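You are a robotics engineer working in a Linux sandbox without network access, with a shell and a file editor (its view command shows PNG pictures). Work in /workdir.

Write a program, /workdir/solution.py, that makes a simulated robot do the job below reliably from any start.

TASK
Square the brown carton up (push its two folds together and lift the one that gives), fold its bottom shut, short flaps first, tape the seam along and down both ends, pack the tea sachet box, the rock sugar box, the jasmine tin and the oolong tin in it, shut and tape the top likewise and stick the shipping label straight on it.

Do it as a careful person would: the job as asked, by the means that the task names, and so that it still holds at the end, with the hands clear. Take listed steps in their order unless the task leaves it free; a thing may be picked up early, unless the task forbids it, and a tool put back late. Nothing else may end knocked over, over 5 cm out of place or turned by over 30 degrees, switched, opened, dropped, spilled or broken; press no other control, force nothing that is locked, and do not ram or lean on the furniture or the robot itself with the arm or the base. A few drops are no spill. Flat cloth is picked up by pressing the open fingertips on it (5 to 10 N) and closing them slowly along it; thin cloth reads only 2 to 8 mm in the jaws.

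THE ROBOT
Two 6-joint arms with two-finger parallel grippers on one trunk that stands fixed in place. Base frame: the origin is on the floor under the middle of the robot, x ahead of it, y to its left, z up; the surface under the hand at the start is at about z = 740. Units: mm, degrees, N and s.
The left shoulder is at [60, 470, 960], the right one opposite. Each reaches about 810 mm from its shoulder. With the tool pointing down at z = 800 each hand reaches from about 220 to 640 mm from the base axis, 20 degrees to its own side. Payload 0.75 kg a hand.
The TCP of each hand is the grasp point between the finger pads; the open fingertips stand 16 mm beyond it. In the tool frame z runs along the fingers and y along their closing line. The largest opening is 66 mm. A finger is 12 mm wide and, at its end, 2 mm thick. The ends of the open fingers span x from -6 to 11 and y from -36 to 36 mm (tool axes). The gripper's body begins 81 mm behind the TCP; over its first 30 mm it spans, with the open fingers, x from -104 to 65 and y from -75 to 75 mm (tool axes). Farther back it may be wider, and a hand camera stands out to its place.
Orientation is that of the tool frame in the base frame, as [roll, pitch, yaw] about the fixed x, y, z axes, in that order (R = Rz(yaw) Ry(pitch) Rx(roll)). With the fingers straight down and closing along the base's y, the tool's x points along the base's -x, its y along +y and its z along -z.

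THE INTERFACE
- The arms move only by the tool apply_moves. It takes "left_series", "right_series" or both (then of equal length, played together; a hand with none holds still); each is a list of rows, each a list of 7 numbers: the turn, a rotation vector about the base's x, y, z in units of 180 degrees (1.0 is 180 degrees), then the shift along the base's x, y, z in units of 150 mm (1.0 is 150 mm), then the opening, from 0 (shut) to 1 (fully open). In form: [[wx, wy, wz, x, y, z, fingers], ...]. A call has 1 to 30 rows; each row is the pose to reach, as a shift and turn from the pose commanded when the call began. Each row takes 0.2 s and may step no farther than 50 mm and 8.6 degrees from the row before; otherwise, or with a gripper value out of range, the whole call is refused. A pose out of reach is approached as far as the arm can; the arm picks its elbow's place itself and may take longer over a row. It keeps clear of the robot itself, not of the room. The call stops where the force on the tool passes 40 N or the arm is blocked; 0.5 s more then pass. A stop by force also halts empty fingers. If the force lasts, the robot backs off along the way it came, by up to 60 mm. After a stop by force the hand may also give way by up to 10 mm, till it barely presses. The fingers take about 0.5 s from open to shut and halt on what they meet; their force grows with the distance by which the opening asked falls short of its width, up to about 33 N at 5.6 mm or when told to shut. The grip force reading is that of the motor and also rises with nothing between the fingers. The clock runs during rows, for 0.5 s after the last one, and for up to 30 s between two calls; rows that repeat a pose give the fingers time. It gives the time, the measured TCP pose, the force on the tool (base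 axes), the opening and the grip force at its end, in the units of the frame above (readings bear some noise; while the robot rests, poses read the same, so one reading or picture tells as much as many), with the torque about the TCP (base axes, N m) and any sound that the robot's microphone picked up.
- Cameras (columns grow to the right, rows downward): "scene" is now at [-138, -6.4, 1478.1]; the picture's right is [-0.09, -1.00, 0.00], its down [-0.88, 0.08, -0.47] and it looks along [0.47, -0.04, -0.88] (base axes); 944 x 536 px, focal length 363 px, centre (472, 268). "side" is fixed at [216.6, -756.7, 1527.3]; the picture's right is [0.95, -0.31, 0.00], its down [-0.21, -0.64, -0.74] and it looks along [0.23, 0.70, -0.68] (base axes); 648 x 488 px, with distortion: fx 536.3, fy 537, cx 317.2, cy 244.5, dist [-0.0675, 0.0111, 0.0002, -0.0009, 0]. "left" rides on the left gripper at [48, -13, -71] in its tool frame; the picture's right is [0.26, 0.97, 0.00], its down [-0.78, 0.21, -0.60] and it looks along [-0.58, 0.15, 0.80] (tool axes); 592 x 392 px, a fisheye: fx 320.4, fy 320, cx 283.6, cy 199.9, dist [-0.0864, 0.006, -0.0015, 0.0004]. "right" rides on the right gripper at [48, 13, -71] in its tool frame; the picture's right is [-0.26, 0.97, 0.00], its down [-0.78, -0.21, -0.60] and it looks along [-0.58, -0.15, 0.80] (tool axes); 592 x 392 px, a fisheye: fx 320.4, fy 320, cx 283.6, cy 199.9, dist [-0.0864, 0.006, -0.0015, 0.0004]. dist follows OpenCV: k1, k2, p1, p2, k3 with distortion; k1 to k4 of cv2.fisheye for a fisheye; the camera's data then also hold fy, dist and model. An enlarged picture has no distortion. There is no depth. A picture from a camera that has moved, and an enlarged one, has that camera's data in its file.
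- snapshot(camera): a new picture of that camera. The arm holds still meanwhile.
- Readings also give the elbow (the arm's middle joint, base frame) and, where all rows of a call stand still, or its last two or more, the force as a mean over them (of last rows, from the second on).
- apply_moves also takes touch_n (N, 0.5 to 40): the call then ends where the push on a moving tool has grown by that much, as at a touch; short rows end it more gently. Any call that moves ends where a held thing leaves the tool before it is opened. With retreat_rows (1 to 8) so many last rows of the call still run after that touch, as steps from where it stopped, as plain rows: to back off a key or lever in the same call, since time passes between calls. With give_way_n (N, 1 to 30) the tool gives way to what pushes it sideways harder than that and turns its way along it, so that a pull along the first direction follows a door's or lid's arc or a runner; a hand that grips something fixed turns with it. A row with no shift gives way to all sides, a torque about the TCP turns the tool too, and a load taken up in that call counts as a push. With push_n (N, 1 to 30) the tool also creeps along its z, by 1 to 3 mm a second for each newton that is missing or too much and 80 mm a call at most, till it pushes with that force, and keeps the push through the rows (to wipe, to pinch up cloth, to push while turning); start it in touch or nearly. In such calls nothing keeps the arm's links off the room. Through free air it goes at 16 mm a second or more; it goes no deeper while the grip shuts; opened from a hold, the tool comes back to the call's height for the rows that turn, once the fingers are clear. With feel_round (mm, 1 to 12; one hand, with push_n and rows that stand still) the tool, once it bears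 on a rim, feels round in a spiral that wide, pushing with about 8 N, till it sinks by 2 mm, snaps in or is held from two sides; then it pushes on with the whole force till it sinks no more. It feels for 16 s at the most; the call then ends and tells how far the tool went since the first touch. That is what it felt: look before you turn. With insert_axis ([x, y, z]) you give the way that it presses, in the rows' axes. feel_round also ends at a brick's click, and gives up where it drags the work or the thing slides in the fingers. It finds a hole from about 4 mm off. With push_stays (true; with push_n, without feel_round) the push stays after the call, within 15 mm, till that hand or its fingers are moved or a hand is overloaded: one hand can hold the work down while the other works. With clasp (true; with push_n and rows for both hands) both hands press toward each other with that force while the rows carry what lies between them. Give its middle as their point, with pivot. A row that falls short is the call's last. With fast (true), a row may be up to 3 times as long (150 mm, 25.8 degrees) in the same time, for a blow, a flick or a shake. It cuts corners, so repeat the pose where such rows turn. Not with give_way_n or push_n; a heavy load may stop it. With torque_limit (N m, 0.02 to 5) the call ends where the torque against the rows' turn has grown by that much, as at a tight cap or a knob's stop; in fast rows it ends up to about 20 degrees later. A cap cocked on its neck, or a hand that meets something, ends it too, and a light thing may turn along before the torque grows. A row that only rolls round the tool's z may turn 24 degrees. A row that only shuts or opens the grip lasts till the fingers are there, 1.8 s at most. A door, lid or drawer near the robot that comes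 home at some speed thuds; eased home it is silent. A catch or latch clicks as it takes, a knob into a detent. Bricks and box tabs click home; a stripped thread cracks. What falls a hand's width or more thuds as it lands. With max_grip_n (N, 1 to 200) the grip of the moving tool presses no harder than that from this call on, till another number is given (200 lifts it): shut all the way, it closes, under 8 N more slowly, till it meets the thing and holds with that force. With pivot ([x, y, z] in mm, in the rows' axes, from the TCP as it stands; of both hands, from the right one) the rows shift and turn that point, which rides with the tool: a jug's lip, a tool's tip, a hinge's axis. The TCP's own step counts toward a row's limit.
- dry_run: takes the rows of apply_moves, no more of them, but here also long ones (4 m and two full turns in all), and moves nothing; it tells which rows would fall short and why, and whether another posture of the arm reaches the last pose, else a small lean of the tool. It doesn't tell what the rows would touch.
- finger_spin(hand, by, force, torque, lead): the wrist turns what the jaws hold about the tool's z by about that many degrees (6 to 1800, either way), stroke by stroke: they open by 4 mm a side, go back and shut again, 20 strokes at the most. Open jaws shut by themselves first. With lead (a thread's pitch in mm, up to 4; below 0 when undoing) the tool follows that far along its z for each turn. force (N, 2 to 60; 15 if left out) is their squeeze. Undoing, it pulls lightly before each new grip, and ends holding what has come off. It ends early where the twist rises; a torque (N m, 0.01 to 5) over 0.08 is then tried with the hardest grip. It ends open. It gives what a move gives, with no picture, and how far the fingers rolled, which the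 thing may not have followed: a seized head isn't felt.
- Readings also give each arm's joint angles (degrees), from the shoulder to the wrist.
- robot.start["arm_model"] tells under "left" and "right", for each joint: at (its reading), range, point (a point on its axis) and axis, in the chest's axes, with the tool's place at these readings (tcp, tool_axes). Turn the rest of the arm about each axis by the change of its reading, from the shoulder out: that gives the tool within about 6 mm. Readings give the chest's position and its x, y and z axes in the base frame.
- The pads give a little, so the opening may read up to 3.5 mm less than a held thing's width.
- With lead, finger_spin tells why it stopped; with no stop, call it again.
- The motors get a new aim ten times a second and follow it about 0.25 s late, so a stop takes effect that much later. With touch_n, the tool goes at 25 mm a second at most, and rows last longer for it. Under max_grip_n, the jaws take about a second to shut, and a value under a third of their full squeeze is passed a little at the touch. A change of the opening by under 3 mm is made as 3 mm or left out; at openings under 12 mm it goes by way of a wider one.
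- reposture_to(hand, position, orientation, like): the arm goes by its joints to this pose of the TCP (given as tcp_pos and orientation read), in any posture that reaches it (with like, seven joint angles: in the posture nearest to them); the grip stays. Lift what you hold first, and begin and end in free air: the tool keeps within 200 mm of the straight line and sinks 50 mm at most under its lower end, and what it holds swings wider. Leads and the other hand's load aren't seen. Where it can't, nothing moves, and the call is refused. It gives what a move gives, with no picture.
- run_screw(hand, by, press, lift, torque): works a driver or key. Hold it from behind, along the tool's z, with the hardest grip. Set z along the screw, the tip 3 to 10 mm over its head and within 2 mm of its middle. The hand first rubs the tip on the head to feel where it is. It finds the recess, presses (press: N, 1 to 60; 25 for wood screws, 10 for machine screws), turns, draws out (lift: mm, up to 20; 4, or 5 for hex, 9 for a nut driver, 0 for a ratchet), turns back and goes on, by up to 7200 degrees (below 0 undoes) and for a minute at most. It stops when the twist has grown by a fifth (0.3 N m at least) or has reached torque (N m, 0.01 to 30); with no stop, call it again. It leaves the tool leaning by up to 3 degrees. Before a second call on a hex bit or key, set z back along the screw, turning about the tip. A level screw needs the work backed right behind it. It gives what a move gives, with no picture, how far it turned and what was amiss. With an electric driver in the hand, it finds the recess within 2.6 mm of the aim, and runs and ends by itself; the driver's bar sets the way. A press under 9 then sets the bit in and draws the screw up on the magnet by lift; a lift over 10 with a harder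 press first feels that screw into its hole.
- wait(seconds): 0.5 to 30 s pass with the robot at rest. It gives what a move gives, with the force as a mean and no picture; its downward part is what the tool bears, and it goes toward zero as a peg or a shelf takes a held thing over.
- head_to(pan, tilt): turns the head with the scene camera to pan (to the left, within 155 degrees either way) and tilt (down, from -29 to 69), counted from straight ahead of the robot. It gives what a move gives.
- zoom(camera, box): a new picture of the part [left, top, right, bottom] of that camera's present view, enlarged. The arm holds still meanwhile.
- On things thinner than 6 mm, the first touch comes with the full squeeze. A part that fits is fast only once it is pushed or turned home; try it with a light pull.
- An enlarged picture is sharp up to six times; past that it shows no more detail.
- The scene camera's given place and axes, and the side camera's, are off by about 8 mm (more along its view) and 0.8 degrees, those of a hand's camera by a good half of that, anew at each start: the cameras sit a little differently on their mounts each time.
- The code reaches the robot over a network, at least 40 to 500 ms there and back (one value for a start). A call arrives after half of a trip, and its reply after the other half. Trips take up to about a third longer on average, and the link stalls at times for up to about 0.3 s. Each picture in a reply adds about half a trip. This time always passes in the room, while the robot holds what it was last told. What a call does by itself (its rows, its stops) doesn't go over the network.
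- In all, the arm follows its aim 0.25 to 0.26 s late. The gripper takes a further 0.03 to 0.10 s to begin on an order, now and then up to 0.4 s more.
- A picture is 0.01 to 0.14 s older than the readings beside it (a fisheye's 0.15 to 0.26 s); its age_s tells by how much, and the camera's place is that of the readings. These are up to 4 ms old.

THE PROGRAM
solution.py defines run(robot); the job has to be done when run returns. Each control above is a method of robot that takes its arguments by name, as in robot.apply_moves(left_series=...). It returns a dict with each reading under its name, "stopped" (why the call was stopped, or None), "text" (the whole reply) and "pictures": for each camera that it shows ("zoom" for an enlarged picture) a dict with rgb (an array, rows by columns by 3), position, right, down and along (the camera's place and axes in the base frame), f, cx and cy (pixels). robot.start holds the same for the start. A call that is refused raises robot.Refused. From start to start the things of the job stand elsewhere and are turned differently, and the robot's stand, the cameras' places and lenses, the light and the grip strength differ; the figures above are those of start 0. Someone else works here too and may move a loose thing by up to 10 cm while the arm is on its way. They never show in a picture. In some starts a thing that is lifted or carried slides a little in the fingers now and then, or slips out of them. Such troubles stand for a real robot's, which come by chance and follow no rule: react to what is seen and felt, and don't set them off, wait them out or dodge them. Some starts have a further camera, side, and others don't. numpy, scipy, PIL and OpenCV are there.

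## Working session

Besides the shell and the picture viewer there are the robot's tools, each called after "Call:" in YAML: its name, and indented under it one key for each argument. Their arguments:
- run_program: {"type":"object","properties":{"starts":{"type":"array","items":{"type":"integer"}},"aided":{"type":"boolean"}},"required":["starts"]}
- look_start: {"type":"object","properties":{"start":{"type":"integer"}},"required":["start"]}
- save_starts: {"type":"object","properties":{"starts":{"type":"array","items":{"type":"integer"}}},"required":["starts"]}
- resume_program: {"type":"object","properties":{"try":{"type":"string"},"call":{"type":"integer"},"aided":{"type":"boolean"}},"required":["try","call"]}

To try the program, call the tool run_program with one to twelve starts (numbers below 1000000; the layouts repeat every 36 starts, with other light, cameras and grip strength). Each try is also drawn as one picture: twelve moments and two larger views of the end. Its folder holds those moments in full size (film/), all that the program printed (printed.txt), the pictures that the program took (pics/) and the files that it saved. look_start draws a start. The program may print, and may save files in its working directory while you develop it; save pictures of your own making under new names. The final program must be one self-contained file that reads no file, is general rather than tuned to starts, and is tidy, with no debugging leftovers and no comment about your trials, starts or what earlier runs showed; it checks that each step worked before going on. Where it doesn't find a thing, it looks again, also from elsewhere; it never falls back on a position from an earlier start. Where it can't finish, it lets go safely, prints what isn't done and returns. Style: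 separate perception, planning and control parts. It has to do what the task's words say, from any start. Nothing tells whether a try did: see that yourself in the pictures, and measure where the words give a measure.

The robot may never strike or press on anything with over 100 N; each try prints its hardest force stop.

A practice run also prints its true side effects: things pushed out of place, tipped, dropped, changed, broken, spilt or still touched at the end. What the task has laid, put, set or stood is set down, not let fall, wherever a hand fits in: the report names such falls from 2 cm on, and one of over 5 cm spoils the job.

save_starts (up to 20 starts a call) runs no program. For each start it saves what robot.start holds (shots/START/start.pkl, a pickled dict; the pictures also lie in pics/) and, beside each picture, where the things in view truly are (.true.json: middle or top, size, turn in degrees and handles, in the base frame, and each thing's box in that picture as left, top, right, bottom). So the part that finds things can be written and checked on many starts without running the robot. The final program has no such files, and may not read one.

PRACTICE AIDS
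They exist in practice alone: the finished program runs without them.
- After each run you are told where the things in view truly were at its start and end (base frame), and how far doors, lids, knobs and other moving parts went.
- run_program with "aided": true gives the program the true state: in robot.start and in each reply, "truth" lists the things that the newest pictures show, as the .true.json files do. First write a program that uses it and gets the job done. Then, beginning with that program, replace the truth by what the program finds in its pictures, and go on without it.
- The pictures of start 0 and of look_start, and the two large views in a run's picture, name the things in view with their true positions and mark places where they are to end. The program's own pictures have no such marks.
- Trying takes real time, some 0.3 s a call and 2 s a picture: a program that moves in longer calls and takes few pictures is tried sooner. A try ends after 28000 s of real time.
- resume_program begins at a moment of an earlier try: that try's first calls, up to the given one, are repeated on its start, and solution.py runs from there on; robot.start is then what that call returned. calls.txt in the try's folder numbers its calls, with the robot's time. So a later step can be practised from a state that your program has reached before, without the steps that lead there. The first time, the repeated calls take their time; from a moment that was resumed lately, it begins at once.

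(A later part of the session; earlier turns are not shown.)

```bash
cd /workdir; sed -n 1,330p src/g_ways.py
```

```text
# ======================================================================================
# Planning: the hands' goals for each handling
# ======================================================================================

def reaching(point, R, opening, force=NO_FORCE, part=TIP):
    """The goal that brings a part of the tool to the point."""
    return Goal(point - R @ part, R, opening, force, part)


def leaning(out, lean):
    """The axes of a hand that points down, with its camera toward out, and that leans that way."""
    return frame(-Z * cos(lean) - out * sin(lean), out)


def raised(goal, by):
    return goal._replace(p=goal.p + Z * by)


def backed(goal, by):
    return goal._replace(p=goal.p - goal.R[:, 2] * by)


def holding(thing, held, opening=0):
    """The goal at which a thing that is held like this, in the tool's axes, has the given pose."""
    R = thing.R @ held.R.T
    return Goal(thing.p - R @ held.p, R, opening)


def in_tool(goal, thing):
    return Pose(goal.p, goal.R).inverse().place(thing)


def for_both(goal_of):
    """Turns a function that gives one hand's goal into one that gives the pair of goals."""
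    return lambda *values, **named: {hand: goal_of(hand, *values, **named) for hand in HANDS}


def shifts(start, end, count=8, pivot=0):
    """The carton at the stations of a move to the end's place and heading; it turns about a point pivot to its left."""
    first, last = (vec(carton.x, carton.y, 0) + toward(carton.yaw + 90) * pivot for carton in (start, end))
    stations = []
    for share in np.linspace(0, 1, count + 1):
        yaw = start.yaw + wrap(end.yaw - start.yaw) * share
        x, y, _ = first + (last - first) * share - toward(yaw + 90) * pivot
        stations.append(start._replace(x=x, y=y, yaw=yaw))
    return stations


def stands_at(carton, place, within):
    return max(np.hypot(carton.x - place.x, carton.y - place.y), 3 * abs(wrap(carton.yaw - place.yaw))) < within


def places(carton, xs, ys, yaws):
    """The carton at all these places and headings, the nearest to the first ones first."""
    found = sorted(itertools.product(xs, ys, yaws), key=lambda v: np.linalg.norm((vec(*v) - (xs[0], ys[0], yaws[0])) * (1, 1, 3)))
    return [carton._replace(x=x, y=y, yaw=yaw) for x, y, yaw in found]


def safe_places(world, carton, spots):
    """Those of the places that are well on the table, or else the ones that are most so."""
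    found = places(carton, *spots)
    least = min(max(map(world.footing, found)) - 5, 0)
    return [place for place in found if world.footing(place) >= least]


# ---- The goods

def height_of(good):
    return np.ptp(good.corners()[:, 2])


def grasps(good, leans):
    """How one of the goods lies in the tool when it is taken from above, for each lean."""
    if good.round and abs(good.R[2, 2]) > 0.9:
        lines = [toward(angle) for angle in (0, 90, 45, 135, 22, 112, 67, 157)]
    else:
        lines = [axis for axis, half in zip(good.R.T, good.half) if abs(axis[2]) < 0.1 and half < 30]
    tip = good.p + Z * (height_of(good) / 2 - 20)
    return [in_tool(reaching(tip, leaning(np.cross(line, Z) * sign, lean), 0), good)
            for lean in leans for line in lines for sign in (1, -1)]


def width_in(held):
    return 2 * held.half[0] if held.round and abs(held.R[1, 2]) < 0.5 else 2 * np.abs(held.R[1]) @ held.half


def picking(hand, good, held):
    grasp = holding(good, held, FULL_OPENING)
    return Way(hand, [raised(grasp, 62), grasp])


def carrying(hand, good, held, target):
    start, end = holding(good, held, FULL_OPENING), holding(target, held, FULL_OPENING)
    return Way(hand, [raised(start, 62), start, raised(start, 62), raised(end, 62), end])


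def left_reach(good):
    return np.linalg.norm(flat(good.p - shoulder(LEFT)))


def is_stowed(good, crowding, slack=0):
    """Whether one of the goods is handy for the left hand, and no farther than crowding in the way of the work."""
    x, y, z = good.corners().T + vec(crowding, crowding, 0)[:, None] + vec(slack, slack, 0)[:, None]
    return (z.max() < TABLE + 60 and z.min() < TABLE + 4 and y.min() > 195 and not ((x < 415) & (y < 350)).any()
            and x.min() - crowding > 215 and 200 - slack < left_reach(good) < 555 + slack)


def settings(world, name, xs, ys, best):
    """One of the goods lying flat at these places, those nearest to the best one first."""
    good = world[name]
    attitude = good.R if height_of(good) < 60 else np.eye(3)
    for x, y in sorted(itertools.product(xs, ys), key=lambda spot: np.linalg.norm(vec(*spot) - best)):
        for turn in sorted(range(-150, 181, 30), key=abs):
            yield resting(GOODS[name], attitude, x, y, turn, world.floor(vec(x, y, TABLE)))


def has_room(world, name, target, gap=30):
    corners, others = target.corners(), world.blocks(name)
    return (min(map(world.inland, corners[::2])) > 22 and stacked(others).distance(corners).min() > gap
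            and target.distance(np.vstack([part.corners() for part in others])).min() > gap
            and len({world.floor(corner) for corner in corners[::2]}) == 1)


def removals(world, name, crowding):
    """The hands, grasps and places with which one of the goods can be stowed, or else handed over to the left."""
    good, blocks = world[name], world.blocks(name)
    helds = grasps(good, (6, -6, 16, -16, 26, -26, 36, -36, 46, -46) if height_of(good) < 60 else (45, -45))
    slots = filter(lambda target: is_stowed(target, crowding),
                   settings(world, name, range(260, 620, 15), range(165, 620, 15), (420, 400)))
    handy = filter(lambda target: left_reach(target) < 545,
                   settings(world, name, range(275, 440, 25), range(-20, 90, 25), (375, 30)))
    for hand, targets in ((LEFT, slots), (RIGHT, handy)):
        usable = list(itertools.islice((held for held in helds if rate(picking(hand, good, held), blocks)[0] > 0.5), 6))
        if usable:
            for target in itertools.islice((target for target in targets if has_room(world, name, target)), 150):
                yield from ((hand, held, target) for held in usable if holding(target, held).R[2, 2] < -0.6)
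            return


def dragging(hand, points, lean):
    """Fingertips that come down on the first of the points and pass the others; the hand leans toward its shoulder."""
    goals = [reaching(point, leaning(unit(flat(shoulder(hand) - point)), lean), 20, part=HEEL) for point in points]
    return Way(hand, [raised(goals[0], 50), *goals])


def pulling(good, shift, lean):
    spot = good.p - unit(shift) * 11 + Z * height_of(good) / 2
    return dragging(LEFT, np.linspace(spot, spot + shift, 4), lean)


def pulls(world, name):
    """The shifts and leans with which the left hand can draw one of the goods nearer that lies too far out."""
    good = world[name]
    if left_reach(good) < 555:
        return
    for length, swerve in itertools.product((max(left_reach(good) - 555, 40), 60, 35), (0, 20, -20, 40, -40, 55, -55)):
        shift = rot(Z, swerve) @ unit(flat(shoulder(LEFT) - good.p)) * length / cos(swerve)
        if all(has_room(world, name, good._replace(p=good.p + shift * share), 12) for share in (0.25, 0.5, 0.75, 1)):
            yield from ((shift, lean) for lean in (30, 40, 50))


# Where each of the goods is set in (along, across), the side of the hand's camera, the hand's lean,
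# and how far along it is then shoved, as the hand only fits into the middle of the carton.
Berth = namedtuple('Berth', 'along across side lean shoved')
BERTHS = {TEA: Berth(-26, 0, -1, 6, -48), SUGAR: Berth(26, 0, -1, 6, 53),
          JASMINE: Berth(-5, -31, -1, -6, 0), OOLONG: Berth(5, 31, 1, -6, 0)}


def setting_in(box, held, berth):
    R = leaning(box.across * berth.side, berth.lean)
    good = Pose(np.zeros(3), R).place(held)
    goal = Goal(at_height(box.at(berth.along, berth.across), FLOOR + height_of(good) / 2 + 2) - good.p, R, 0)
    return [goal._replace(p=box.at(28, 25, 120)), raised(goal, 115), raised(goal, 50), goal]


def shoving(box, end):
    """Closed fingers go down behind one of the goods, lean as they push it toward an end, and come out."""
    way = np.sign(end)
    stations = (-20, 60, 0), (-20, 22, 0), (0, 20, 15), (abs(end), 20, 22), (abs(end) - 12, 24, 16), (0, 62, 0), (0, 112, 0)
    return [reaching(at_height(box.at(along * way), FLOOR + up),
                     frame(box.along * way * tan(lean) + box.across * tan(8) - Z, -box.across), 6)
            for along, up, lean in stations]


# ---- The lying carton

def rim_of(tube):
    """Small balls round the flat carton."""
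    sides = [(x, z) for x in np.linspace(-185, 185, 9) for z in np.linspace(-125, 125, 7) if abs(x) > 180 or abs(z) > 120]
    return vec(*[(*tube.pose().at(x, 0, z), 4) for x, z in sides])


def rim_gap(tube, blocks):
    return stacked(blocks).distance(rim_of(tube)[:, :3]).min()


def carried(goal, balls):
    """Balls in the axes of the tool at this goal."""
    return np.column_stack([(balls[:, :3] - goal.p) @ goal.R, balls[:, 3]])


def drags(world, place):
    """Ever shorter parts of the flat carton's way to the place: where it gets to, and the ways of both hands."""
    tube, blocks = world[CARTON], world.blocks()
    spots = [vec(x, BOARD, z) for x in (-150, -105, -50, 0, 50, 105, 150) for z in (-100, -50, 0, 50, 100)]
    for count in (13, 9, 6, 4):
        stations = shifts(tube, place, 12, -75)[:count]
        middles, ways = vec(*[station.pose().p for station in stations]), []
        for hand in HANDS:
            paths = [vec(*[station.pose().at(*spot) for station in stations]) for spot in spots]
            paths = [path for path in paths
                     if ((path - middles)[:, 1] * OUTWARD[hand]).min() > 95 and min(map(world.inland, path)) > 5]
            paths.sort(key=lambda path: np.linalg.norm(path.mean(axis=0) - vec(360, 120 * OUTWARD[hand] - 40, TABLE)))
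            options = (dragging(hand, path, lean) for lean in (22, 35, 8) for path in paths[:8])
            ways += itertools.islice((way for way in options if rate(way, blocks)[0] > 0.6), 1)
        if len(ways) == 2 and min(rim_gap(station, blocks) for station in stations) > min(rim_gap(tube, blocks), 0) - 8:
            yield stations[-1], ways


def at_fold(hand, tube, point, force=NO_FORCE, lean=18, part=TOE):
    return reaching(point, leaning(tube.left * OUTWARD[hand], lean), 6.6, force, part)


def left_lean(opened):
    """The left hand leans away as the wall beside it rises."""
    return np.interp(opened, (32, 45, 58, 70), (18, 22, 34, 42))


@for_both
def beside_folds(hand, tube, gap, up):
    lean = left_lean(tube.opened) if hand == LEFT else 18
    return at_fold(hand, tube, tube.folds()[hand] + tube.left * OUTWARD[hand] * gap + Z * up, lean=lean)


def on_arc(tube, hinge, angle, force=NO_FORCE, up=0):
    """The right hand at the fold that rises round the hinge."""
    return at_fold(RIGHT, tube, hinge + 150 * (Z * sin(angle) - tube.left * cos(angle)) + Z * up, force)


def raising_fold(tube, foot, hinge, angle):
    """The left hand backs its fold at the foot while the right one pushes the other fold up."""
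    push, lean = np.interp(angle, (16, 24, 32, 45, 80), (26, 20, 13, 10, 6)), left_lean(angle)
    way = unit(tube.left * (220 + 150 * cos(angle)) - Z * 150 * sin(angle))
    heel = foot + tube.left * 12 * cos(lean) - Z * 1.7
    return {LEFT: at_fold(LEFT, tube, heel, -tube.left * push * (way @ tube.left) - Z * 3, lean, HEEL),
            RIGHT: on_arc(tube, hinge, angle, way * push)}


def squaring_ways(tube):
    """All that the arms have to reach, once the carton lies here, till it stands."""
    hinge, opened = tube.at(-110, 10), tube._replace(opened=86)
    left, right = each_hand(beside_folds(tube, 14, 60), beside_folds(tube, 0, 4))
    return [left, right._replace(goals=right.goals + [on_arc(tube, hinge, angle) for angle in (45, 90, 120, 142)]),
            Way(RIGHT, right.goals[1:], carried(right.goals[1], rim_of(tube))),
            *standing_ways(opened, Box(290, 0, 90))]


@for_both
def pinching_ends(hand, pose, opening, back=0, up=0):
    """The fingers round a bottom short flap of the carton that has this pose."""
    R = pose.R @ frame(Z * cos(44) - Y * sin(44), -Y)
    return Goal(pose.at(110 * OUTWARD[hand], 20, -103 - back) + Z * up, R, opening)


def standing_up(tube, box):
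    """The carton's poses from lying to standing on its top flaps."""
    start, end = tube.pose(), Pose(vec(box.x, box.y, TABLE + 125), frame(-Z, box.along))
    turn = turn_of(end.R @ start.R.T)
    return [start, *[Pose(at_height(start.p + (end.p - start.p) * f, TABLE + 12 + 78 * cos(90 * f) + 125 * sin(90 * f)),
                          turned_by(turn * f) @ start.R) for f in np.linspace(0, 1, 11)], end]


def standing_ways(tube, box):
    poses = standing_up(tube, box)
    return each_hand(pinching_ends(poses[0], 50, 68, 110), pinching_ends(poses[0], 50, 68, 8),
                     *[pinching_ends(pose, 0) for pose in poses], pinching_ends(poses[-1], 40, up=48))


# ---- The standing carton

def pinching_flap(flap, way, lean, box, opening, back=0):
    """The fingers round an upright flap."""
    crease, side = box.creases()[flap]
    return Goal(crease + 53 * rot(side, box.flaps[flap]) @ Z + Z * back, leaning(side * way, lean), opening)


def is_splayed(box, hand):
    return box.long_flap(hand) < -33


def steadying(box, opening, back=0, hand=RIGHT):
    """A hand round the corner of its splayed long flap."""
    crease, point = (box.on_long_flap(hand, box.long_flap(hand), reach, along=85 * OUTWARD[hand]) for reach in (0, 54))
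    inward = box.along * -OUTWARD[hand]
    return backed(Goal(point, frame(unit(crease - point) * cos(35) + inward * sin(35), inward), opening), back)


BY_BOTH_ENDS = {LEFT: partial(pinching_flap, 0, -1, 0), RIGHT: partial(pinching_flap, 1, 1, 16)}


def flap_grips(box):
    """The hands that may lead the open carton, each with its grip. Held by both short flaps, it stays square."""
    if is_splayed(box, RIGHT):
        return [{RIGHT: steadying}]
    upright = np.abs(box.flaps) < 25
    return [BY_BOTH_ENDS] * all(upright[:2]) + [{HANDS[flap % 2]: partial(pinching_flap, flap, way, 0)}
                                               for flap in (1, 0, 3, 2) for way in (1, -1) if upright[flap]]


def leading_ways(start, end, grips):
    """From over the flaps to their grip, along with the carton, and away. Two hands lift it, one lets it slide."""
    lift = 11 if len(grips) > 1 else 3
    return [Way(hand, [grip(start, 40, 75), grip(start, 40), *[raised(grip(box, 0), lift) for box in shifts(start, end)],
                       grip(end, 0), grip(end, 30, 65)]) for hand, grip in grips.items()]


@for_both
def at_short_flap(hand, box, inward, up, lean=8):
    """Closed fingertips inward of a short flap's crease and above it; the hands lean away from each other."""
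    out = box.along * OUTWARD[hand]
    z = box.across * tan(25) - out * tan(lean) - Z
    return reaching(box.at(0, 28, up - 6) + out * (111 - inward), frame(z, np.cross(box.along, z)), 6)


# The stations of the fingers that fold the short flaps: from outside, and as deep as the goods or the walls allow.
SHORT_START = (-45, 120), (-35, 55)
SHORT_FOLD = (0, 55), (25, 50), (42, 30), (42, 5), (40, -16)
SHORT_OVERBEND = (32, -25, 6), (22, -36, 1), (10, -39, -4)
```

```bash
cd /workdir; sed -n 330,621p src/g_ways.py
```

```text
SHORT_OVERBEND = (32, -25, 6), (22, -36, 1), (10, -39, -4)
SHORT_LEAVE = (38, -14), (40, 40), (25, 120)


def short_flap_ways(box):
    deep = SHORT_OVERBEND if box.rim == ON_FLAPS else ()
    return each_hand(*[at_short_flap(box, *station) for station in (*SHORT_START, *SHORT_FOLD, *deep, *SHORT_LEAVE)])


def at_long_flap(hand, box, angle, off=4, force=0, lean=38, skew=0, reach=58, along=0):
    """Closed fingertips off a long flap that is folded in by angle."""
    inward = rot(Z, skew) @ box.across * -OUTWARD[hand]
    return reaching(box.on_long_flap(hand, angle, reach, off, along), frame(inward * sin(lean) - Z * cos(lean), box.along),
                    6, -Z * force)


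@for_both
def at_long_flaps(hand, box, angle, off=4, reach=58):
    return at_long_flap(hand, box, angle, off, skew=18 * (hand == LEFT), reach=reach)


LEAVING_FLAP = (70, 4), (45, 8), (20, 20), (20, 60)  # angle and distance of a finger that lets a long flap spring back
RAIL = vec(17, 0, -73)


def long_flap_ways(box):
    return each_hand(at_long_flaps(box, 0, 40, reach=110), at_long_flaps(box, 0, 25), at_long_flaps(box, 45), at_long_flaps(box, 100))


def railing(box, up, force=0, back=0):
    """The rail of the right hand lies along the seam, where it holds both short flaps down."""
    lean = np.interp(up, (15, 110), (57, 76))
    R = frame(box.across * sin(lean) - Z * cos(lean), -Z)
    return backed(reaching(box.at(0, -19, up - 2), R, 6, -Z * force, RAIL), back)


def far_flap(box, angle, off=4, force=0):
    return at_long_flap(LEFT, box, angle, off - 2, force, lean=50)


def near_flap(box, angle, off=4, force=0):
    return at_long_flap(RIGHT, box, angle, off - 2, force, lean=42, skew=28)


def shutting_ways(box):
    return [Way(LEFT, [raised(far_flap(box, box.far, 45), 80), far_flap(box, box.far, 32), far_flap(box, 0), far_flap(box, 90)]),
            Way(RIGHT, [railing(box, 120), railing(box, 15), railing(box, 3), railing(box, 50, back=35), railing(box, 80, back=110)]),
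            Way(RIGHT, [raised(near_flap(box, box.near, 50), 60), near_flap(box, box.near, 35), near_flap(box, 0), near_flap(box, 90)])]


def splaying(hand, box, out, up):
    side = box.across * OUTWARD[hand]
    return reaching(box.at(15 * OUTWARD[hand], 0, up - 2) + side * out, frame(-Z, -side), FULL_OPENING, part=TOE)


def splaying_way(hand, box):
    """The hand bends its long flap out from inside. If that is out already, the hand holds the carton by it."""
    if is_splayed(box, hand):
        return Way(hand, [steadying(box, 50, 76, hand), steadying(box, 50, 0, hand)])
    inward = max(box.long_flap(hand) - 8, 0)
    out, up = 60 - 75 * sin(inward), 75 * cos(inward) - 20
    arc = [(75 + 55 * sin(angle), 55 * cos(angle)) for angle in (35, 60, 80, 100)]
    return Way(hand, [splaying(hand, box, *station)
                      for station in ((out, 115), (out, up), (62, 55), *arc, (122, 10), (100, 50), (95, 110))])


def splaying_ways(box):
    return [splaying_way(hand, box) for hand in HANDS]


def packing_ways(box):
    tin = in_tool(Goal(Z * 17, DOWN), resting(GOODS[JASMINE], np.eye(3), 0, 0, 0, -21))
    return [Way(RIGHT, [steadying(box, 50, 76), steadying(box, 0)]),
            *[Way(LEFT, setting_in(box, tin, berth)) for berth in BERTHS.values()]]


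PRESSING_FLAPS = (45, FULL_OPENING, 0), (32, 64, 5), (15, 56, 12), (0, 52, 12)


def astride(box, up, opening=FULL_OPENING, force=0):
    """The left hand with a finger on each long flap."""
    return reaching(box.at(75, 0, up), leaning(box.along, 15), opening, -Z * force)


@for_both
def clasping(hand, box, gap=0, force=0, up=0):
    """Hands that point down and hold the shut carton between its ends."""
    out = box.along * OUTWARD[hand]
    return reaching(box.at(0, 0, up - 32) + out * (113.5 + gap), rot(box.along, -22) @ leaning(out, 12), 52, -out * force, TOE)


def sliding_ways(start, end):
    return each_hand(clasping(start, 14, up=70), *map(clasping, shifts(start, end)), clasping(end, 30, up=70))


@for_both
def flipping(hand, box, angle, gap=0, force=0, up=0):
    """Level hands, rolled by angle, that hold the carton between its ends."""
    out = box.along * OUTWARD[hand]
    return reaching(at_height(box.at(), TABLE + 90 + up) + out * (113.5 + gap), frame(-out, rot(box.along, angle) @ Z),
                    60, -out * force)


def turning_over(start, end, force):
    return [flipping(box, angle, 0, force, 15 + 75 * min(1, 2 * cos(angle)))
            for box, angle in zip(shifts(start, end, 18), np.linspace(90, -90, 19))]


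def flipping_ways(start, end):
    return each_hand(flipping(start, 90, 60, up=150), flipping(start, 90, 25), *turning_over(start, end, 0),
                     flipping(end, -90, 25), flipping(end, -90, 60, up=150))


# ---- The tape gun

GUN_GRASP = Pose(vec(-54, -17.8, -4), frame(-Z, X))  # the tool in the gun's axes
GUN_HELD = GUN_GRASP.inverse()


def at_handle(gun, lean, opening):
    return Goal(gun.at(*GUN_GRASP.p), rot(gun.R[:, 0], lean) @ gun.R @ GUN_GRASP.R, opening)


def raising(gun, held, lean, spin, drag):
    """Goals that raise the gun from lying to hanging, while its nose bears it and is dragged back."""
    ahead = gun.R[:, 0]
    start, bearing = rot(ahead, lean) @ gun.R, rot(Z, spin) @ ahead
    turn = turn_of(frame(np.cross(bearing, Z), bearing * cos(80) - Z * sin(80)) @ start.T)
    goals = []
    for share in np.linspace(0, 1, 11):
        R = turned_by(turn * share) @ start
        tilt = np.degrees(np.arccos(R[2, 2]))
        nose = gun.at(*GUN_NOSE) - ahead * drag * share + Z * (12 * sin(tilt) + 2 * max(0, tilt - 66))
        goals.append(holding(Pose(nose - R @ GUN_NOSE, R), held))
    return goals + [raised(goals[-1], 60)]


def fetching(gun, lean, spin):
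    grasp = at_handle(gun, lean, 50)
    return Way(RIGHT, [raised(backed(grasp, 50), 60), backed(grasp, 50), grasp, *raising(gun, GUN_HELD, lean, spin, 100)[1:]],
               bend=-1)


FETCHES = list(itertools.product((10, 16, 6), (-45, -25, -65)))
GUN_RETURNS = list(itertools.product((1, 0.66, 0.33), (0, 20, -20), (0, 25, -25, 45, -45), (1, -1)))


def returning(gun, home, share, lean, pitch, roll):
    """The handle is taken from above and led a share of the way to the gun's home, while its nose slides along."""
    held = Pose(vec(-85, -17.8, 0), rot(X, lean) @ rot(Y, pitch) @ frame(-Z, X * roll)).inverse()
    turn = wrap(heading(home.R[:, 0]) - heading(gun.R[:, 0]))
    goals = [holding(Pose(gun.p + (home.p - gun.p) * part, rot(Z, turn * part) @ gun.R), held, 44)
             for part in np.linspace(0, share, 7)]
    return Way(RIGHT, [raised(goals[0], 70), goals[0], *[raised(goal, 6)._replace(opening=0) for goal in goals],
                       goals[-1]._replace(opening=0), raised(goals[-1], 70)])


def eased(held, share):
    """The gun thought of as having turned in the hand by only this share; its roller stays where it is."""
    R = turned_by(turn_of(held.R @ GUN_HELD.R.T) * share) @ GUN_HELD.R
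    return Pose(held.at(*GUN_ROLLER) - R @ GUN_ROLLER, R)


def gun_balls(held):
    return cover(placed(held, GUN_PARTS))


def rolling(box, held, along, up, angle):
    """The gun's roller in the seam's plane; angle is that of its handle over the way that it runs."""
    R = frame(-box.across, -box.along * cos(angle) - Z * sin(angle)) @ held.R.T
    return reaching(box.at(along, 0, up), R, 0, part=held.at(*GUN_ROLLER))


# The stations of the tape's run, as rolling takes them.
AT_END = 125.5
SLANTS = 150, 142, 134, 125  # at the first end; the flatter the gun lies, the less it twists in the grip
ABOVE_END = -170, 80, 110
FIRST_HALF = [(along, 12, 90) for along in (-100, -85, -62, -40)]
SECOND_HALF = *[(along, 12, 70) for along in (-15, 15, 50, 80)], (100, 12, 65)
OFF_EDGE = (116, 19, 50), (134, 12, 35), (137, -4, 22), (135, -20, 22)
CUTS = [(AT_END, -44, angle) for angle in (34, 42, 48, 54, 60)]
AFTER_END = (150, -55, 50), (170, 60, 65), (100, 120, 70)


def before_end(slant):
    return (-150, -48, slant), (-135, -52, slant)


def up_end(slant):
    return [(-AT_END, up, slant) for up in (-52, -43, -31, -19)]


def roller_drop(slant, sunk):
    """A hand that seems to have sunk into the end has had the gun twisted in its grip. The roller is so much lower."""
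    out, up, _ = rot(Z, 180 - slant) @ (GUN_ROLLER - GUN_GRASP.p)
    return np.sqrt(out ** 2 + up ** 2 - (out - max(sunk - 1.5, 0)) ** 2) - abs(up)


def over_edge(slant):
    return (-128, 12, (slant + 118) / 2), (-118, 23, 108), (-100, 22, 90)


def down_end(box):
    """On a low carton, the handle has to rise as the roller goes down, to clear the robot's stand."""
    return [(AT_END, up, np.interp(box.rim + up, (780, 826, 860), (36, 22, 14))) for up in (-16, -26, -37, -48)]


def beside_tape(box, up, force=0):
    """The left hand holds the carton down by its far flap."""
    return at_long_flap(LEFT, box, 90, up + 2, force, reach=22, along=-10)


def from_edge(box):
    return *FIRST_HALF, *SECOND_HALF, *OFF_EDGE, *down_end(box), CUTS[-2], *AFTER_END[:2]


def taping_ways(box, slant, held=GUN_HELD):
    stations = ABOVE_END, *before_end(slant), (-AT_END, -5, slant), *over_edge(slant), *from_edge(box)
    return [Way(RIGHT, [rolling(box, held, *station) for station in stations], gun_balls(held), -1),
            Way(LEFT, [astride(box, 110), astride(box, 0), astride(box, 45), beside_tape(box, 50), beside_tape(box, 0)])]


def wishes_for(*works):
    """What a place should have room for: these works and the taping that follows them, or else the works alone."""
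    tapings = [partial(taping_ways, slant=slant) for slant in SLANTS[1:3]]
    return [lambda box, each=each: [way for work in each for way in work(box)]
            for each in (*[(taping, *works) for taping in tapings], works)]


BOTTOM_WISHES = wishes_for(short_flap_ways, long_flap_ways)
TOP_WISHES = wishes_for(shutting_ways, short_flap_ways)
TAPING_WISHES = [partial(taping_ways, slant=slant) for slant in SLANTS[2:]]


def viewing_end(box, pitch, turn, roll):
    """The right hand's camera looks at the end that is turned away from the head."""
    way = rot(Z, turn) @ box.along * cos(pitch) - Z * sin(pitch)
    return reaching(box.at(-LONG / 2, 0, -25), frame(way, rot(way, roll) @ Z), FULL_OPENING, part=vec(-45, 0, 130))


# ---- The label

LABEL_ACROSS = -36  # the label's place beside the seam
LAYING = (-21, 75), (-21, 56), (-27, 42), (-33, 28), (-38, 14), (-40, 6)  # the fingertips, along and up
LEAVING_LABEL = (-55, 8), (-75, 12), (-130, 60)
DABS = (-25, 0), (-48, 22), (-48, -22), (0, -22), (45, -22), (45, 22), (0, 22)
LABEL_GRIPS = [(roll, skew) for skew in (-35, -50, -20, -62, 0, 20) for roll in (1, -1)]


def at_label(point, ahead, grip, opening):
    """The fingers round the end of a label that points ahead; the grip tells the hand's roll and how it is swung."""
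    roll, skew = grip
    return reaching(point, frame(ahead * cos(28) - Z * sin(28), np.cross(Z, ahead) * roll) @ rot(Y, skew * roll), opening)


def at_feeder(feeder, grip, inward, up, opening):
    """The fingertips inward of the label's free end and above it."""
    return at_label(feeder.at(inward - LABEL_HALF[0], 0, LABEL_HEIGHT + up), feeder.R[:, 0], grip, opening)


def laying(box, grip, along, up, opening=0):
    return at_label(box.at(along, LABEL_ACROSS, up), box.along, grip, opening)


def peeling_way(feeder, grip):
    return Way(RIGHT, [at_feeder(feeder, grip, *station, 30) for station in ((-40, 60), (-25, 3), (13, -1), (0, 60), (-20, 130))])


def laying_way(box, grip):
    return Way(RIGHT, [laying(box, grip, *station) for station in ((-21, 130), *LAYING, *LEAVING_LABEL)])


def label_on(box, along=-40, up=0, sag=0):
    """The label on the carton, or over it and sagging from fingertips at that station."""
    ahead = box.along * cos(sag) - Z * sin(sag)
    return Block(box.at(along, LABEL_ACROSS, up) + ahead * 45, frame(np.cross(box.across, ahead), ahead), LABEL_HALF, 'white')


def offset_against(box, wanted, found):
    """Where the carton has to be thought of, so that a label that is held askew comes to lie as wanted."""
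    turn = wrap(heading(wanted.R[:, 1]) - heading(found.R[:, 1]))
    x, y, _ = wanted.p + rot(Z, turn) @ (box.at() - found.p)
    return box._replace(x=x, y=y, yaw=box.yaw + turn)


def dabbing(box, along, across, up, force=0):
    return reaching(box.at(along, LABEL_ACROSS + across, up), frame(-box.along * sin(20) - Z * cos(20), box.across),
                    14, -Z * force)


def dabbing_way(box):
    return Way(LEFT, [dabbing(box, 40, 0, 100), dabbing(box, 40, 0, 0), dabbing(box, -50, 0, 0)])
```

```bash
cd /workdir; cat src/b_control.py src/h_crew.py
```

```text
# ======================================================================================
# Control
# ======================================================================================

FRICTION_LAG = np.array([0.18, 0.22, 0.13, 0.18, 0.25, 0.23])  # degrees that an unloaded joint trails by
STIFFNESS = np.array([2.7, 2.6, 3.0, 1.27, 1.3, 0.6])         # N m per degree
JOINT_ROWS = np.array([0.3, 0.3, 0.25, 0.12, 0.17, 0.15])      # rows that a free move takes for each degree
STRAIGHT_WRIST = 14                                            # with less bend, a pose hardly fixes the posture
NO_FORCE = np.zeros(3)

# A tool pose, the opening in mm, and a force for the tool to exert at a point given in its own axes.
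Goal = namedtuple('Goal', 'p R opening force point', defaults=(None, NO_FORCE, TIP))


class Unreachable(Trouble):
    """An arm has no posture or no free way for a goal."""


class Stopped(Trouble):
    """The robot ended a move early."""


def joint_lead(hand, q, play, force, point):
    """How far the joints' aim must lead q to make up for friction and sag and to exert the force."""
    points, axes, p, R = arm_chain(hand, q)
    out = np.cross(axes[1], Z)
    upper, fore = (points[2] - points[1]) @ out / 300, (points[3] - points[2]) @ out / 300
    droop = axes @ np.cross(R[:, 2], -Z)
    sag = vec(0, upper + 0.7 * fore + 0.15 * droop[1], 0.45 * fore + 0.1 * droop[2], 0.45 * droop[3],
              0.25 * droop[4], 0)
    torque = np.sum(axes * np.cross(p + R @ point - points, force), axis=1) / 1000
    flex = torque / STIFFNESS
    return (FRICTION_LAG + 0.72 * np.abs(sag - 0.3 * flex)) * play - 1.05 * sag + flex


def between(a, b, share):
    R = turned_by(turn_of(b.R @ a.R.T) * share) @ a.R
    mix = [u + (v - u) * share for u, v in ((a.p, b.p), (a.opening, b.opening), (a.force, b.force))]
    return Goal(mix[0], R, mix[1], mix[2], b.point)


def cut(last, ways, step, turn):
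    """Cuts the hands' ways, which are played together and follow on from their last goals, into short steps."""
    fine = {hand: [] for hand in ways}
    for goals in zip(*ways.values()):
        goals = {hand: goal if goal.opening is not None else goal._replace(opening=last[hand].opening)
                 for hand, goal in zip(ways, goals)}
        count = max(max(np.linalg.norm(goal.p - last[hand].p) / step,
                        np.linalg.norm(turn_of(goal.R @ last[hand].R.T)) / turn,
                        np.linalg.norm(goal.force - last[hand].force) / 5, 1) for hand, goal in goals.items())
        count = int(np.ceil(count - 1e-6))
        for hand, goal in goals.items():
            fine[hand] += [between(last[hand], goal, (k + 1) / count) for k in range(count)]
        last = goals
    return fine


class Arm:
    """What is wanted of one arm, what it was told, and what it reads."""

    def __init__(self, hand, reply):
        self.hand = hand
        self.offsets = np.zeros(6)
        self.read(reply)
        self.goal = Goal(self.p, self.R, self.opening)
        self.trim = np.zeros(3), np.eye(3)
        self.plan_q, self.play = self.q, np.zeros(6)
        self.sent = self.aim(self.goal, self.q, self.play)

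    def read(self, reply):
        self.told = (vec(*reply[self.hand + '_tcp_pos']),
                     Rotation.from_euler('xyz', reply[self.hand + '_orientation'], degrees=True).as_matrix())
        rough = np.delete(reply[self.hand + '_joint angles'], 2)
        exact = next_posture(self.hand, *self.told, rough, jump=3)
        self.q = (rough if exact is None else exact) + self.offsets
        self.p, self.R = arm_chain(self.hand, self.q)[2:]
        self.force = vec(*reply[self.hand + '_contact_force'])
        self.opening = float(reply[self.hand + '_gripper_width'])

    def calibrate(self, offsets):
        """From now on, poses are those that the arm truly has if its joints are that far beyond their readings."""
        change, self.offsets = offsets - self.offsets, offsets.copy()
        self.q, self.plan_q = self.q + change, self.plan_q + change
        self.p, self.R = arm_chain(self.hand, self.q)[2:]
        p, R = arm_chain(self.hand, self.plan_q)[2:]
        self.goal = self.goal._replace(p=p, R=R)

    def at(self, point):
        return self.p + self.R @ point

    def goal_at(self, q):
        return Goal(*arm_chain(self.hand, q)[2:], self.goal.opening)

    def miss(self, point=TIP):
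        """From where a point of the tool is to where it is wanted."""
        return self.goal.p + self.goal.R @ point - self.at(point)

    def aim(self, goal, q, play):
        p, R = arm_chain(self.hand, q - self.offsets + joint_lead(self.hand, q, play, goal.force, goal.point))[2:]
        return p + self.trim[0], R @ self.trim[1]

    def plan(self, goals):
        """For each goal of a finely cut way: the goal, its posture, the joints' play and the pose to ask for."""
        q, play, rows = self.plan_q, self.play, []
        for goal in goals:
            new = next_posture(self.hand, goal.p, goal.R, q)
            if new is None:
                raise Unreachable(f'the {self.hand} arm cannot reach {np.round(goal.p)}')
            q, play = new, np.clip(play + (new - q) / 0.1, -1, 1)
            rows.append((goal, q, play, self.aim(goal, q, play)))
        return rows

    def learn(self):
        """In free air, what the tool misses its goal by is added to all further aims."""
        self.trim = self.trim[0] + self.goal.p - self.p, self.trim[1] @ self.R.T @ self.goal.R
        self.plan_q = self.q

    def steer(self, by):
        self.trim = self.trim[0] + by, self.trim[1]

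    def stay(self):
        """Takes the place where the tool stands for its goal."""
        self.goal = self.goal._replace(p=self.p, R=self.R, force=NO_FORCE)
        self.plan_q = self.q


class Motion:
    """Moves the arms along straight ways, making up for their soft joints."""

    def __init__(self, robot):
        self.robot = robot
        self.arms = {hand: Arm(hand, robot.start) for hand in HANDS}
        self.sounds = []

    def __getitem__(self, hand):
        return self.arms[hand]

    def call(self, name, **arguments):
        try:
            reply = getattr(self.robot, name)(**arguments)
        except self.robot.Refused as refusal:
            raise Unreachable(f'the robot refused a call: {refusal}') from refusal
        for line in reply['text'].splitlines():
            if line.startswith('heard:'):
                self.sounds += line[len('heard:'):].replace(',', ' ').split()
        if 'left_tcp_pos' in reply:
            for arm in self.arms.values():
                arm.read(reply)
        return reply

    def rest(self, seconds):
        self.call('wait', seconds=seconds)

    def cut(self, ways, step, turn):
        """The ways in short steps, shorter still where the wrist's joints turn fast."""
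        ahead = list(zip(*cut({hand: self[hand].goal for hand in ways}, ways, step, turn).values()))
        done, now = [[self[hand].goal for hand in ways]], [self[hand].plan_q for hand in ways]
        while ahead:
            then = [next_posture(hand, goal.p, goal.R, q, jump=16) for hand, goal, q in zip(ways, ahead[0], now)]
            stuck = [k for k, q in enumerate(then) if q is None]
            if not stuck:
                done.append(ahead.pop(0))
                now = then
                continue
            a, b = done[-1][stuck[0]], ahead[0][stuck[0]]
            if np.linalg.norm(b.p - a.p) / 4 + np.linalg.norm(turn_of(b.R @ a.R.T)) < 0.3:
                raise Unreachable(f'the {list(ways)[stuck[0]]} arm cannot reach {np.round(b.p)}')
            ahead.insert(0, [between(u, v, 0.5) for u, v in zip(done[-1], ahead[0])])
        return dict(zip(ways, zip(*done[1:])))

    def reaches(self, ways):
        try:
            for hand, goals in self.cut(ways, 28, 5.5).items():
                self[hand].plan(goals)
        except Unreachable:
            return False
        return True

    def move(self, ways, step=28, turn=5.5, free=True, **options):
        """Plays the hands' lists of goals; free says that they end in free air, where a miss can be learned from."""
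        plans = {hand: self[hand].plan(goals) for hand, goals in self.cut(ways, step, turn).items()}
        count = len(next(iter(plans.values())))
        for first in range(0, count, 24):
            part = {hand: rows[first:first + 24] for hand, rows in plans.items()}
            reply = self.call('apply_moves', **self.series(part), **options)
            for hand, rows in part.items():
                arm = self[hand]
                arm.goal, arm.plan_q, arm.play, arm.sent = rows[-1]
            if reply['stopped']:
                if 'now the measured one' in reply['stopped']:
                    for arm in self.arms.values():
                        arm.stay()
                        arm.sent = arm.told
                raise Stopped(reply['stopped'])
        if free:
            for hand in ways:
                self[hand].learn()

    def series(self, part):
        """The rows for apply_moves; an overlong step is halved for all hands."""
        rows = {}
        for hand, plan in part.items():
            p0, R0 = self[hand].sent
            rows[hand] = np.array([[0] * 6 + [self[hand].goal.opening]]
                                  + [[*turn_of(R @ R0.T), *(p - p0), goal.opening] for goal, _, _, (p, R) in plan])
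        steps = np.max([np.maximum(np.linalg.norm(np.diff(r[:, :3], axis=0), axis=1) / 8.3,
                                   np.linalg.norm(np.diff(r[:, 3:6], axis=0), axis=1) / 48) for r in rows.values()], 0)
        times = np.concatenate([k + np.arange(1, int(s) + 2) / (int(s) + 1) for k, s in enumerate(steps)])
        scale = [180] * 3 + [150] * 3 + [FULL_OPENING]
        series = {}
        for hand, r in rows.items():
            r = np.column_stack([np.interp(times, np.arange(len(r)), column) for column in r.T]) / scale
            r[:, 6] = np.clip(r[:, 6], 0, 1)
            series[hand + '_series'] = r.tolist()
        return series

    def follow(self, hand, path, pace=1.0):
        """Moves a hand through these postures, joint by joint."""
        arm, goals = self[hand], []
        for start, end in zip(path, path[1:]):
            count = int(np.abs(end - start) @ JOINT_ROWS / pace) + 1
            steps = list(np.linspace(start, end, count + 1)[1:])
            if start[4] * end[4] < 0:
                goals += [arm.goal_at(q) for q in steps if q[4] * np.sign(start[4]) > STRAIGHT_WRIST]
                if goals:
                    self.move({hand: goals}, 48, 8, free=False)
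                goals, steps = [], [q for q in steps[:-1] if q[4] * np.sign(end[4]) > STRAIGHT_WRIST] + [end]
                self.reposture(hand, steps[0])
            goals += [arm.goal_at(q) for q in steps]
        self.move({hand: goals}, 48, 8)

    def reposture(self, hand, q):
        """Brings an arm into a posture by its joints, as is needed to pass the straight wrist."""
        arm = self[hand]
        arm.trim, arm.play = (np.zeros(3), np.eye(3)), np.zeros(6)
        p, R = arm.aim(arm.goal_at(q), q, arm.play)
        self.call('reposture_to', hand=hand, position=p.tolist(), like=np.insert(q - arm.offsets, 2, 0).tolist(),
                  orientation=Rotation.from_matrix(R).as_euler('xyz', degrees=True).tolist())
        arm.goal, arm.plan_q, arm.sent = arm.goal_at(q), q, (p, R)

    def go(self, hand, *goals, **options):
        self.move({hand: list(goals)}, **options)

    def together(self, *pairs, **options):
        """Moves both hands through pairs of goals."""
        self.move({hand: [pair[hand] for pair in pairs] for hand in HANDS}, **options)

    def shifted(self, hand, by, **changes):
        goal = self[hand].goal
        return goal._replace(p=goal.p + by, **changes)

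    def shift(self, hand, by, **options):
        self.go(hand, self.shifted(hand, by), **options)

    def settle(self, *hands, within=1.2):
        """Brings hands in free air closer to their goals."""
        for _ in range(2):
            off = [hand for hand in hands if np.linalg.norm(self[hand].miss()) > within]
            if off:
                self.move({hand: [self[hand].goal] for hand in off})

    def grip(self, hand, opening, **options):
        self.go(hand, *[self[hand].goal._replace(opening=opening)] * 2, free=False, **options)

    def feel(self, hand, direction, reach, step=3.0, point=TIP):
        """Goes on in short steps till the tool is held back. Says whether it was."""
        arm = self[hand]
        start, force = np.clip(arm.miss(point) @ direction, -1, 1), arm.force
        for _ in range(int(np.ceil(reach / step))):
            self.shift(hand, direction * step, free=False)
            if arm.miss(point) @ direction - start > 2.5 or (force - arm.force) @ direction > 9:
                return True
        return False


# ======================================================================================
# The job: finding things and getting to them
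# ======================================================================================

SURVEY = vec((10, -25, 130, 0, 35, -15), (65, -20, 130, -15, 30, -5), (30, -5, 115, -30, 30, -100),
             (60, 5, 80, -55, 75, -110), (70, 10, 125, -80, 50, 120), (55, 22, 105, -90, 45, 125),
             (45, 0, 105, 30, 25, 125), (20, -15, 120, 85, 35, 125))
TABLE_PARTS = (vec(450, 300, 760), 230), (vec(480, -430, 760), 230), (vec(370, -40, 760), 220)
UNSEEN = {'table things': block((150, -700, 700), (800, 700, 830)), LEAFLET: block((520, -400, 700), (900, 400, 1010))}


class Crew:
    """The arms and the cameras, with what is known of the things on the table."""

    def __init__(self, robot):
        self.motion = Motion(robot)
        self.sight = Sight(self.motion)
        self.world = World(UNSEEN)
        self.first_seen = {}
        self.loads = {}  # for each hand that is at work, the balls of what it carries

    def free_hands(self):
        return [hand for hand in HANDS if hand not in self.loads]

    def space(self, hand):
        other = self.motion[OTHER[hand]]
        return Space(hand, [TABLE_TOP, *self.world.blocks()],
                     arm_balls(other.hand, other.q, other.opening, self.loads.get(other.hand, NO_BALLS)),
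                     self.loads.get(hand, NO_BALLS))

    def travel(self, hand, q):
        arm = self.motion[hand]
        if np.abs(arm.plan_q - q).max() > 0.5:
            self.motion.follow(hand, self.space(hand).route(arm.plan_q, q, arm.goal.opening), 0.6 if hand in self.loads else 1)

    def park(self, *hands):
        for hand in hands or self.free_hands():
            self.travel(hand, PARKED)

    def begin(self, ways, *without):
        """Brings each hand to the start of its first way, in a posture from which it can follow that."""
        firsts = {way.hand: way for way in ways[::-1]}
        for hand, way in sorted(firsts.items()):
            q = rate(way, self.world.blocks(*without))[1]
            if q is None:
                raise Unreachable(f'there is no room for the {hand} arm')
            self.travel(hand, q)
            self.motion.go(hand, way.goals[0])
        return list(firsts)

    def calibrate(self):
        """Looks at the table from many sides, and learns from that how the joints and cameras truly sit."""
        calibration = self.sight.calibration
        self.motion.call('head_to', pan=0, tilt=52)
        self.park()
        calibration.add(self.sight.shot())
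        for part in ((vec(680, 0, 850), 200), *TABLE_PARTS):
            calibration.add(self.sight.enlarged(*part))
        for postures in (SURVEY, SURVEY + vec(-6, -5, 4, 10, 6, 20)):
            for hand in HANDS:
                for q in postures:
                    self.travel(hand, q)
                    calibration.add(self.sight.shot(hand))
                self.park(hand)
            if calibration.solve() < 2:
                break
        else:
            raise Trouble('the cameras could not be calibrated')
        for hand in HANDS:
            self.motion[hand].calibrate(calibration.offsets(hand))
        self.sight.balance()

    def survey(self):
        self.calibrate()
        self.world.table = find_table(self.sight.picture(self.sight.overview))
        self.world[LEAFLET] = find_leaflet(self.sight.calibration.cloud()) or UNSEEN[LEAFLET]
        unseen = self.world.pop('table things')
        missed = self.take_stock(GUN, FEEDER, CARTON, *GOODS)
        self.world['table things'] = unseen
        for name in missed:
            self.locate(name)
        del self.world['table things']
        self.first_seen = dict(self.world)

    def wide_pictures(self):
        return [self.sight.picture(self.sight.enlarged(*part)) for part in TABLE_PARTS]

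    def take_stock(self, *names):
        """Looks where these things are now. Returns the names of those that weren't seen."""
        self.park()
        pictures = self.wide_pictures()
        return [name for name in names if not self.note(name, pictures)]

    def note(self, name, pictures, loose=0.1):
        found = self.world.seek(name, pictures, loose)
        if found is not None:
            self.world[name] = found
        return found is not None

    def close_pictures(self, name, hands=()):
        corners = self.world.corners(name)
        return self.sight.pictures(corners.mean(axis=0), np.ptp(corners, axis=0).max() / 2 + 60, hands)

    def looks_for(self, name, hands):
        """Pictures of where a thing was, then of the whole table, then from the hands at other places."""
        if name in self.world:
            yield self.close_pictures(name, hands)
        self.park()
        wide = self.wide_pictures()
        yield wide
        for hand in self.free_hands():
            for q in SURVEY[::2]:
                if self.space(hand).clearance(q, FULL_OPENING) > MARGIN:
                    self.travel(hand, q)
                    yield [self.sight.picture(self.sight.shot(hand)), *wide]
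            self.park(hand)

    def locate(self, name, hands=(), loose=0.1):
        if not any(self.note(name, pictures, loose) for pictures in self.looks_for(name, hands)):
            raise Trouble(f'the {name} is not to be found')
        return self.world[name]

    def inspect(self, *guesses, loose=5):
        """Takes the free hands away and looks at the carton, which may be in the state of any of the guesses."""
        self.world[CARTON] = guesses[0] if guesses else self.world[CARTON]
        self.park()
        if len(guesses) > 1:
            pictures = self.close_pictures(CARTON)
            found = [World({**self.world, CARTON: guess}, self.world.table).seek(CARTON, pictures, loose)
                     for guess in guesses]
            self.world[CARTON] = max(filter(None, found), default=guesses[0],
                                     key=lambda carton: merit(agreement(carton.blocks(), pictures)))
        return self.locate(CARTON, loose=loose)

    def approach(self, name, options, ways_for, *without, enough=0.99):
        """Brings the hands to the start of the best option's ways, and makes sure that the thing is still there."""
        for _ in range(3):
            option = choose(options(), ways_for, self.world.blocks(name, *without), enough)
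            hands = self.begin(ways_for(option), name, *without)
            before = self.world.corners(name)
            self.locate(name, hands)
            if np.abs(self.world.corners(name) - before).max() < 20 and all(
                    np.linalg.norm(self.motion[way.hand].goal.p - way.goals[0].p) < 40 for way in ways_for(option)[:len(hands)]):
                return option
        raise Trouble(f'the {name} does not stay in its place')

    def back_off(self, hand):
        """Takes a hand away from what it touches, by the freest of a few short ways. One without a load opens first."""
        arm = self.motion[hand]
        arm.stay()
        ways = [-arm.R[:, 2], Z - arm.R[:, 2], Z]
        if hand in self.loads:
            ways.reverse()
        else:
            self.motion.grip(hand, min(arm.opening + 14, FULL_OPENING), max_grip_n=200)
        space = self.space(hand)
        ends = [arm.goal._replace(p=arm.goal.p + unit(way) * reach) for reach in (90, 45) for way in ways]
        ends = [(goal, arm.plan(self.motion.cut({hand: [goal]}, 28, 5)[hand])[-1][1])
                for goal in ends if self.motion.reaches({hand: [goal]})]
        if ends:
            self.motion.go(hand, max(ends, key=lambda end: min(space.clearance(end[1], arm.opening), MARGIN))[0], step=12)
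```

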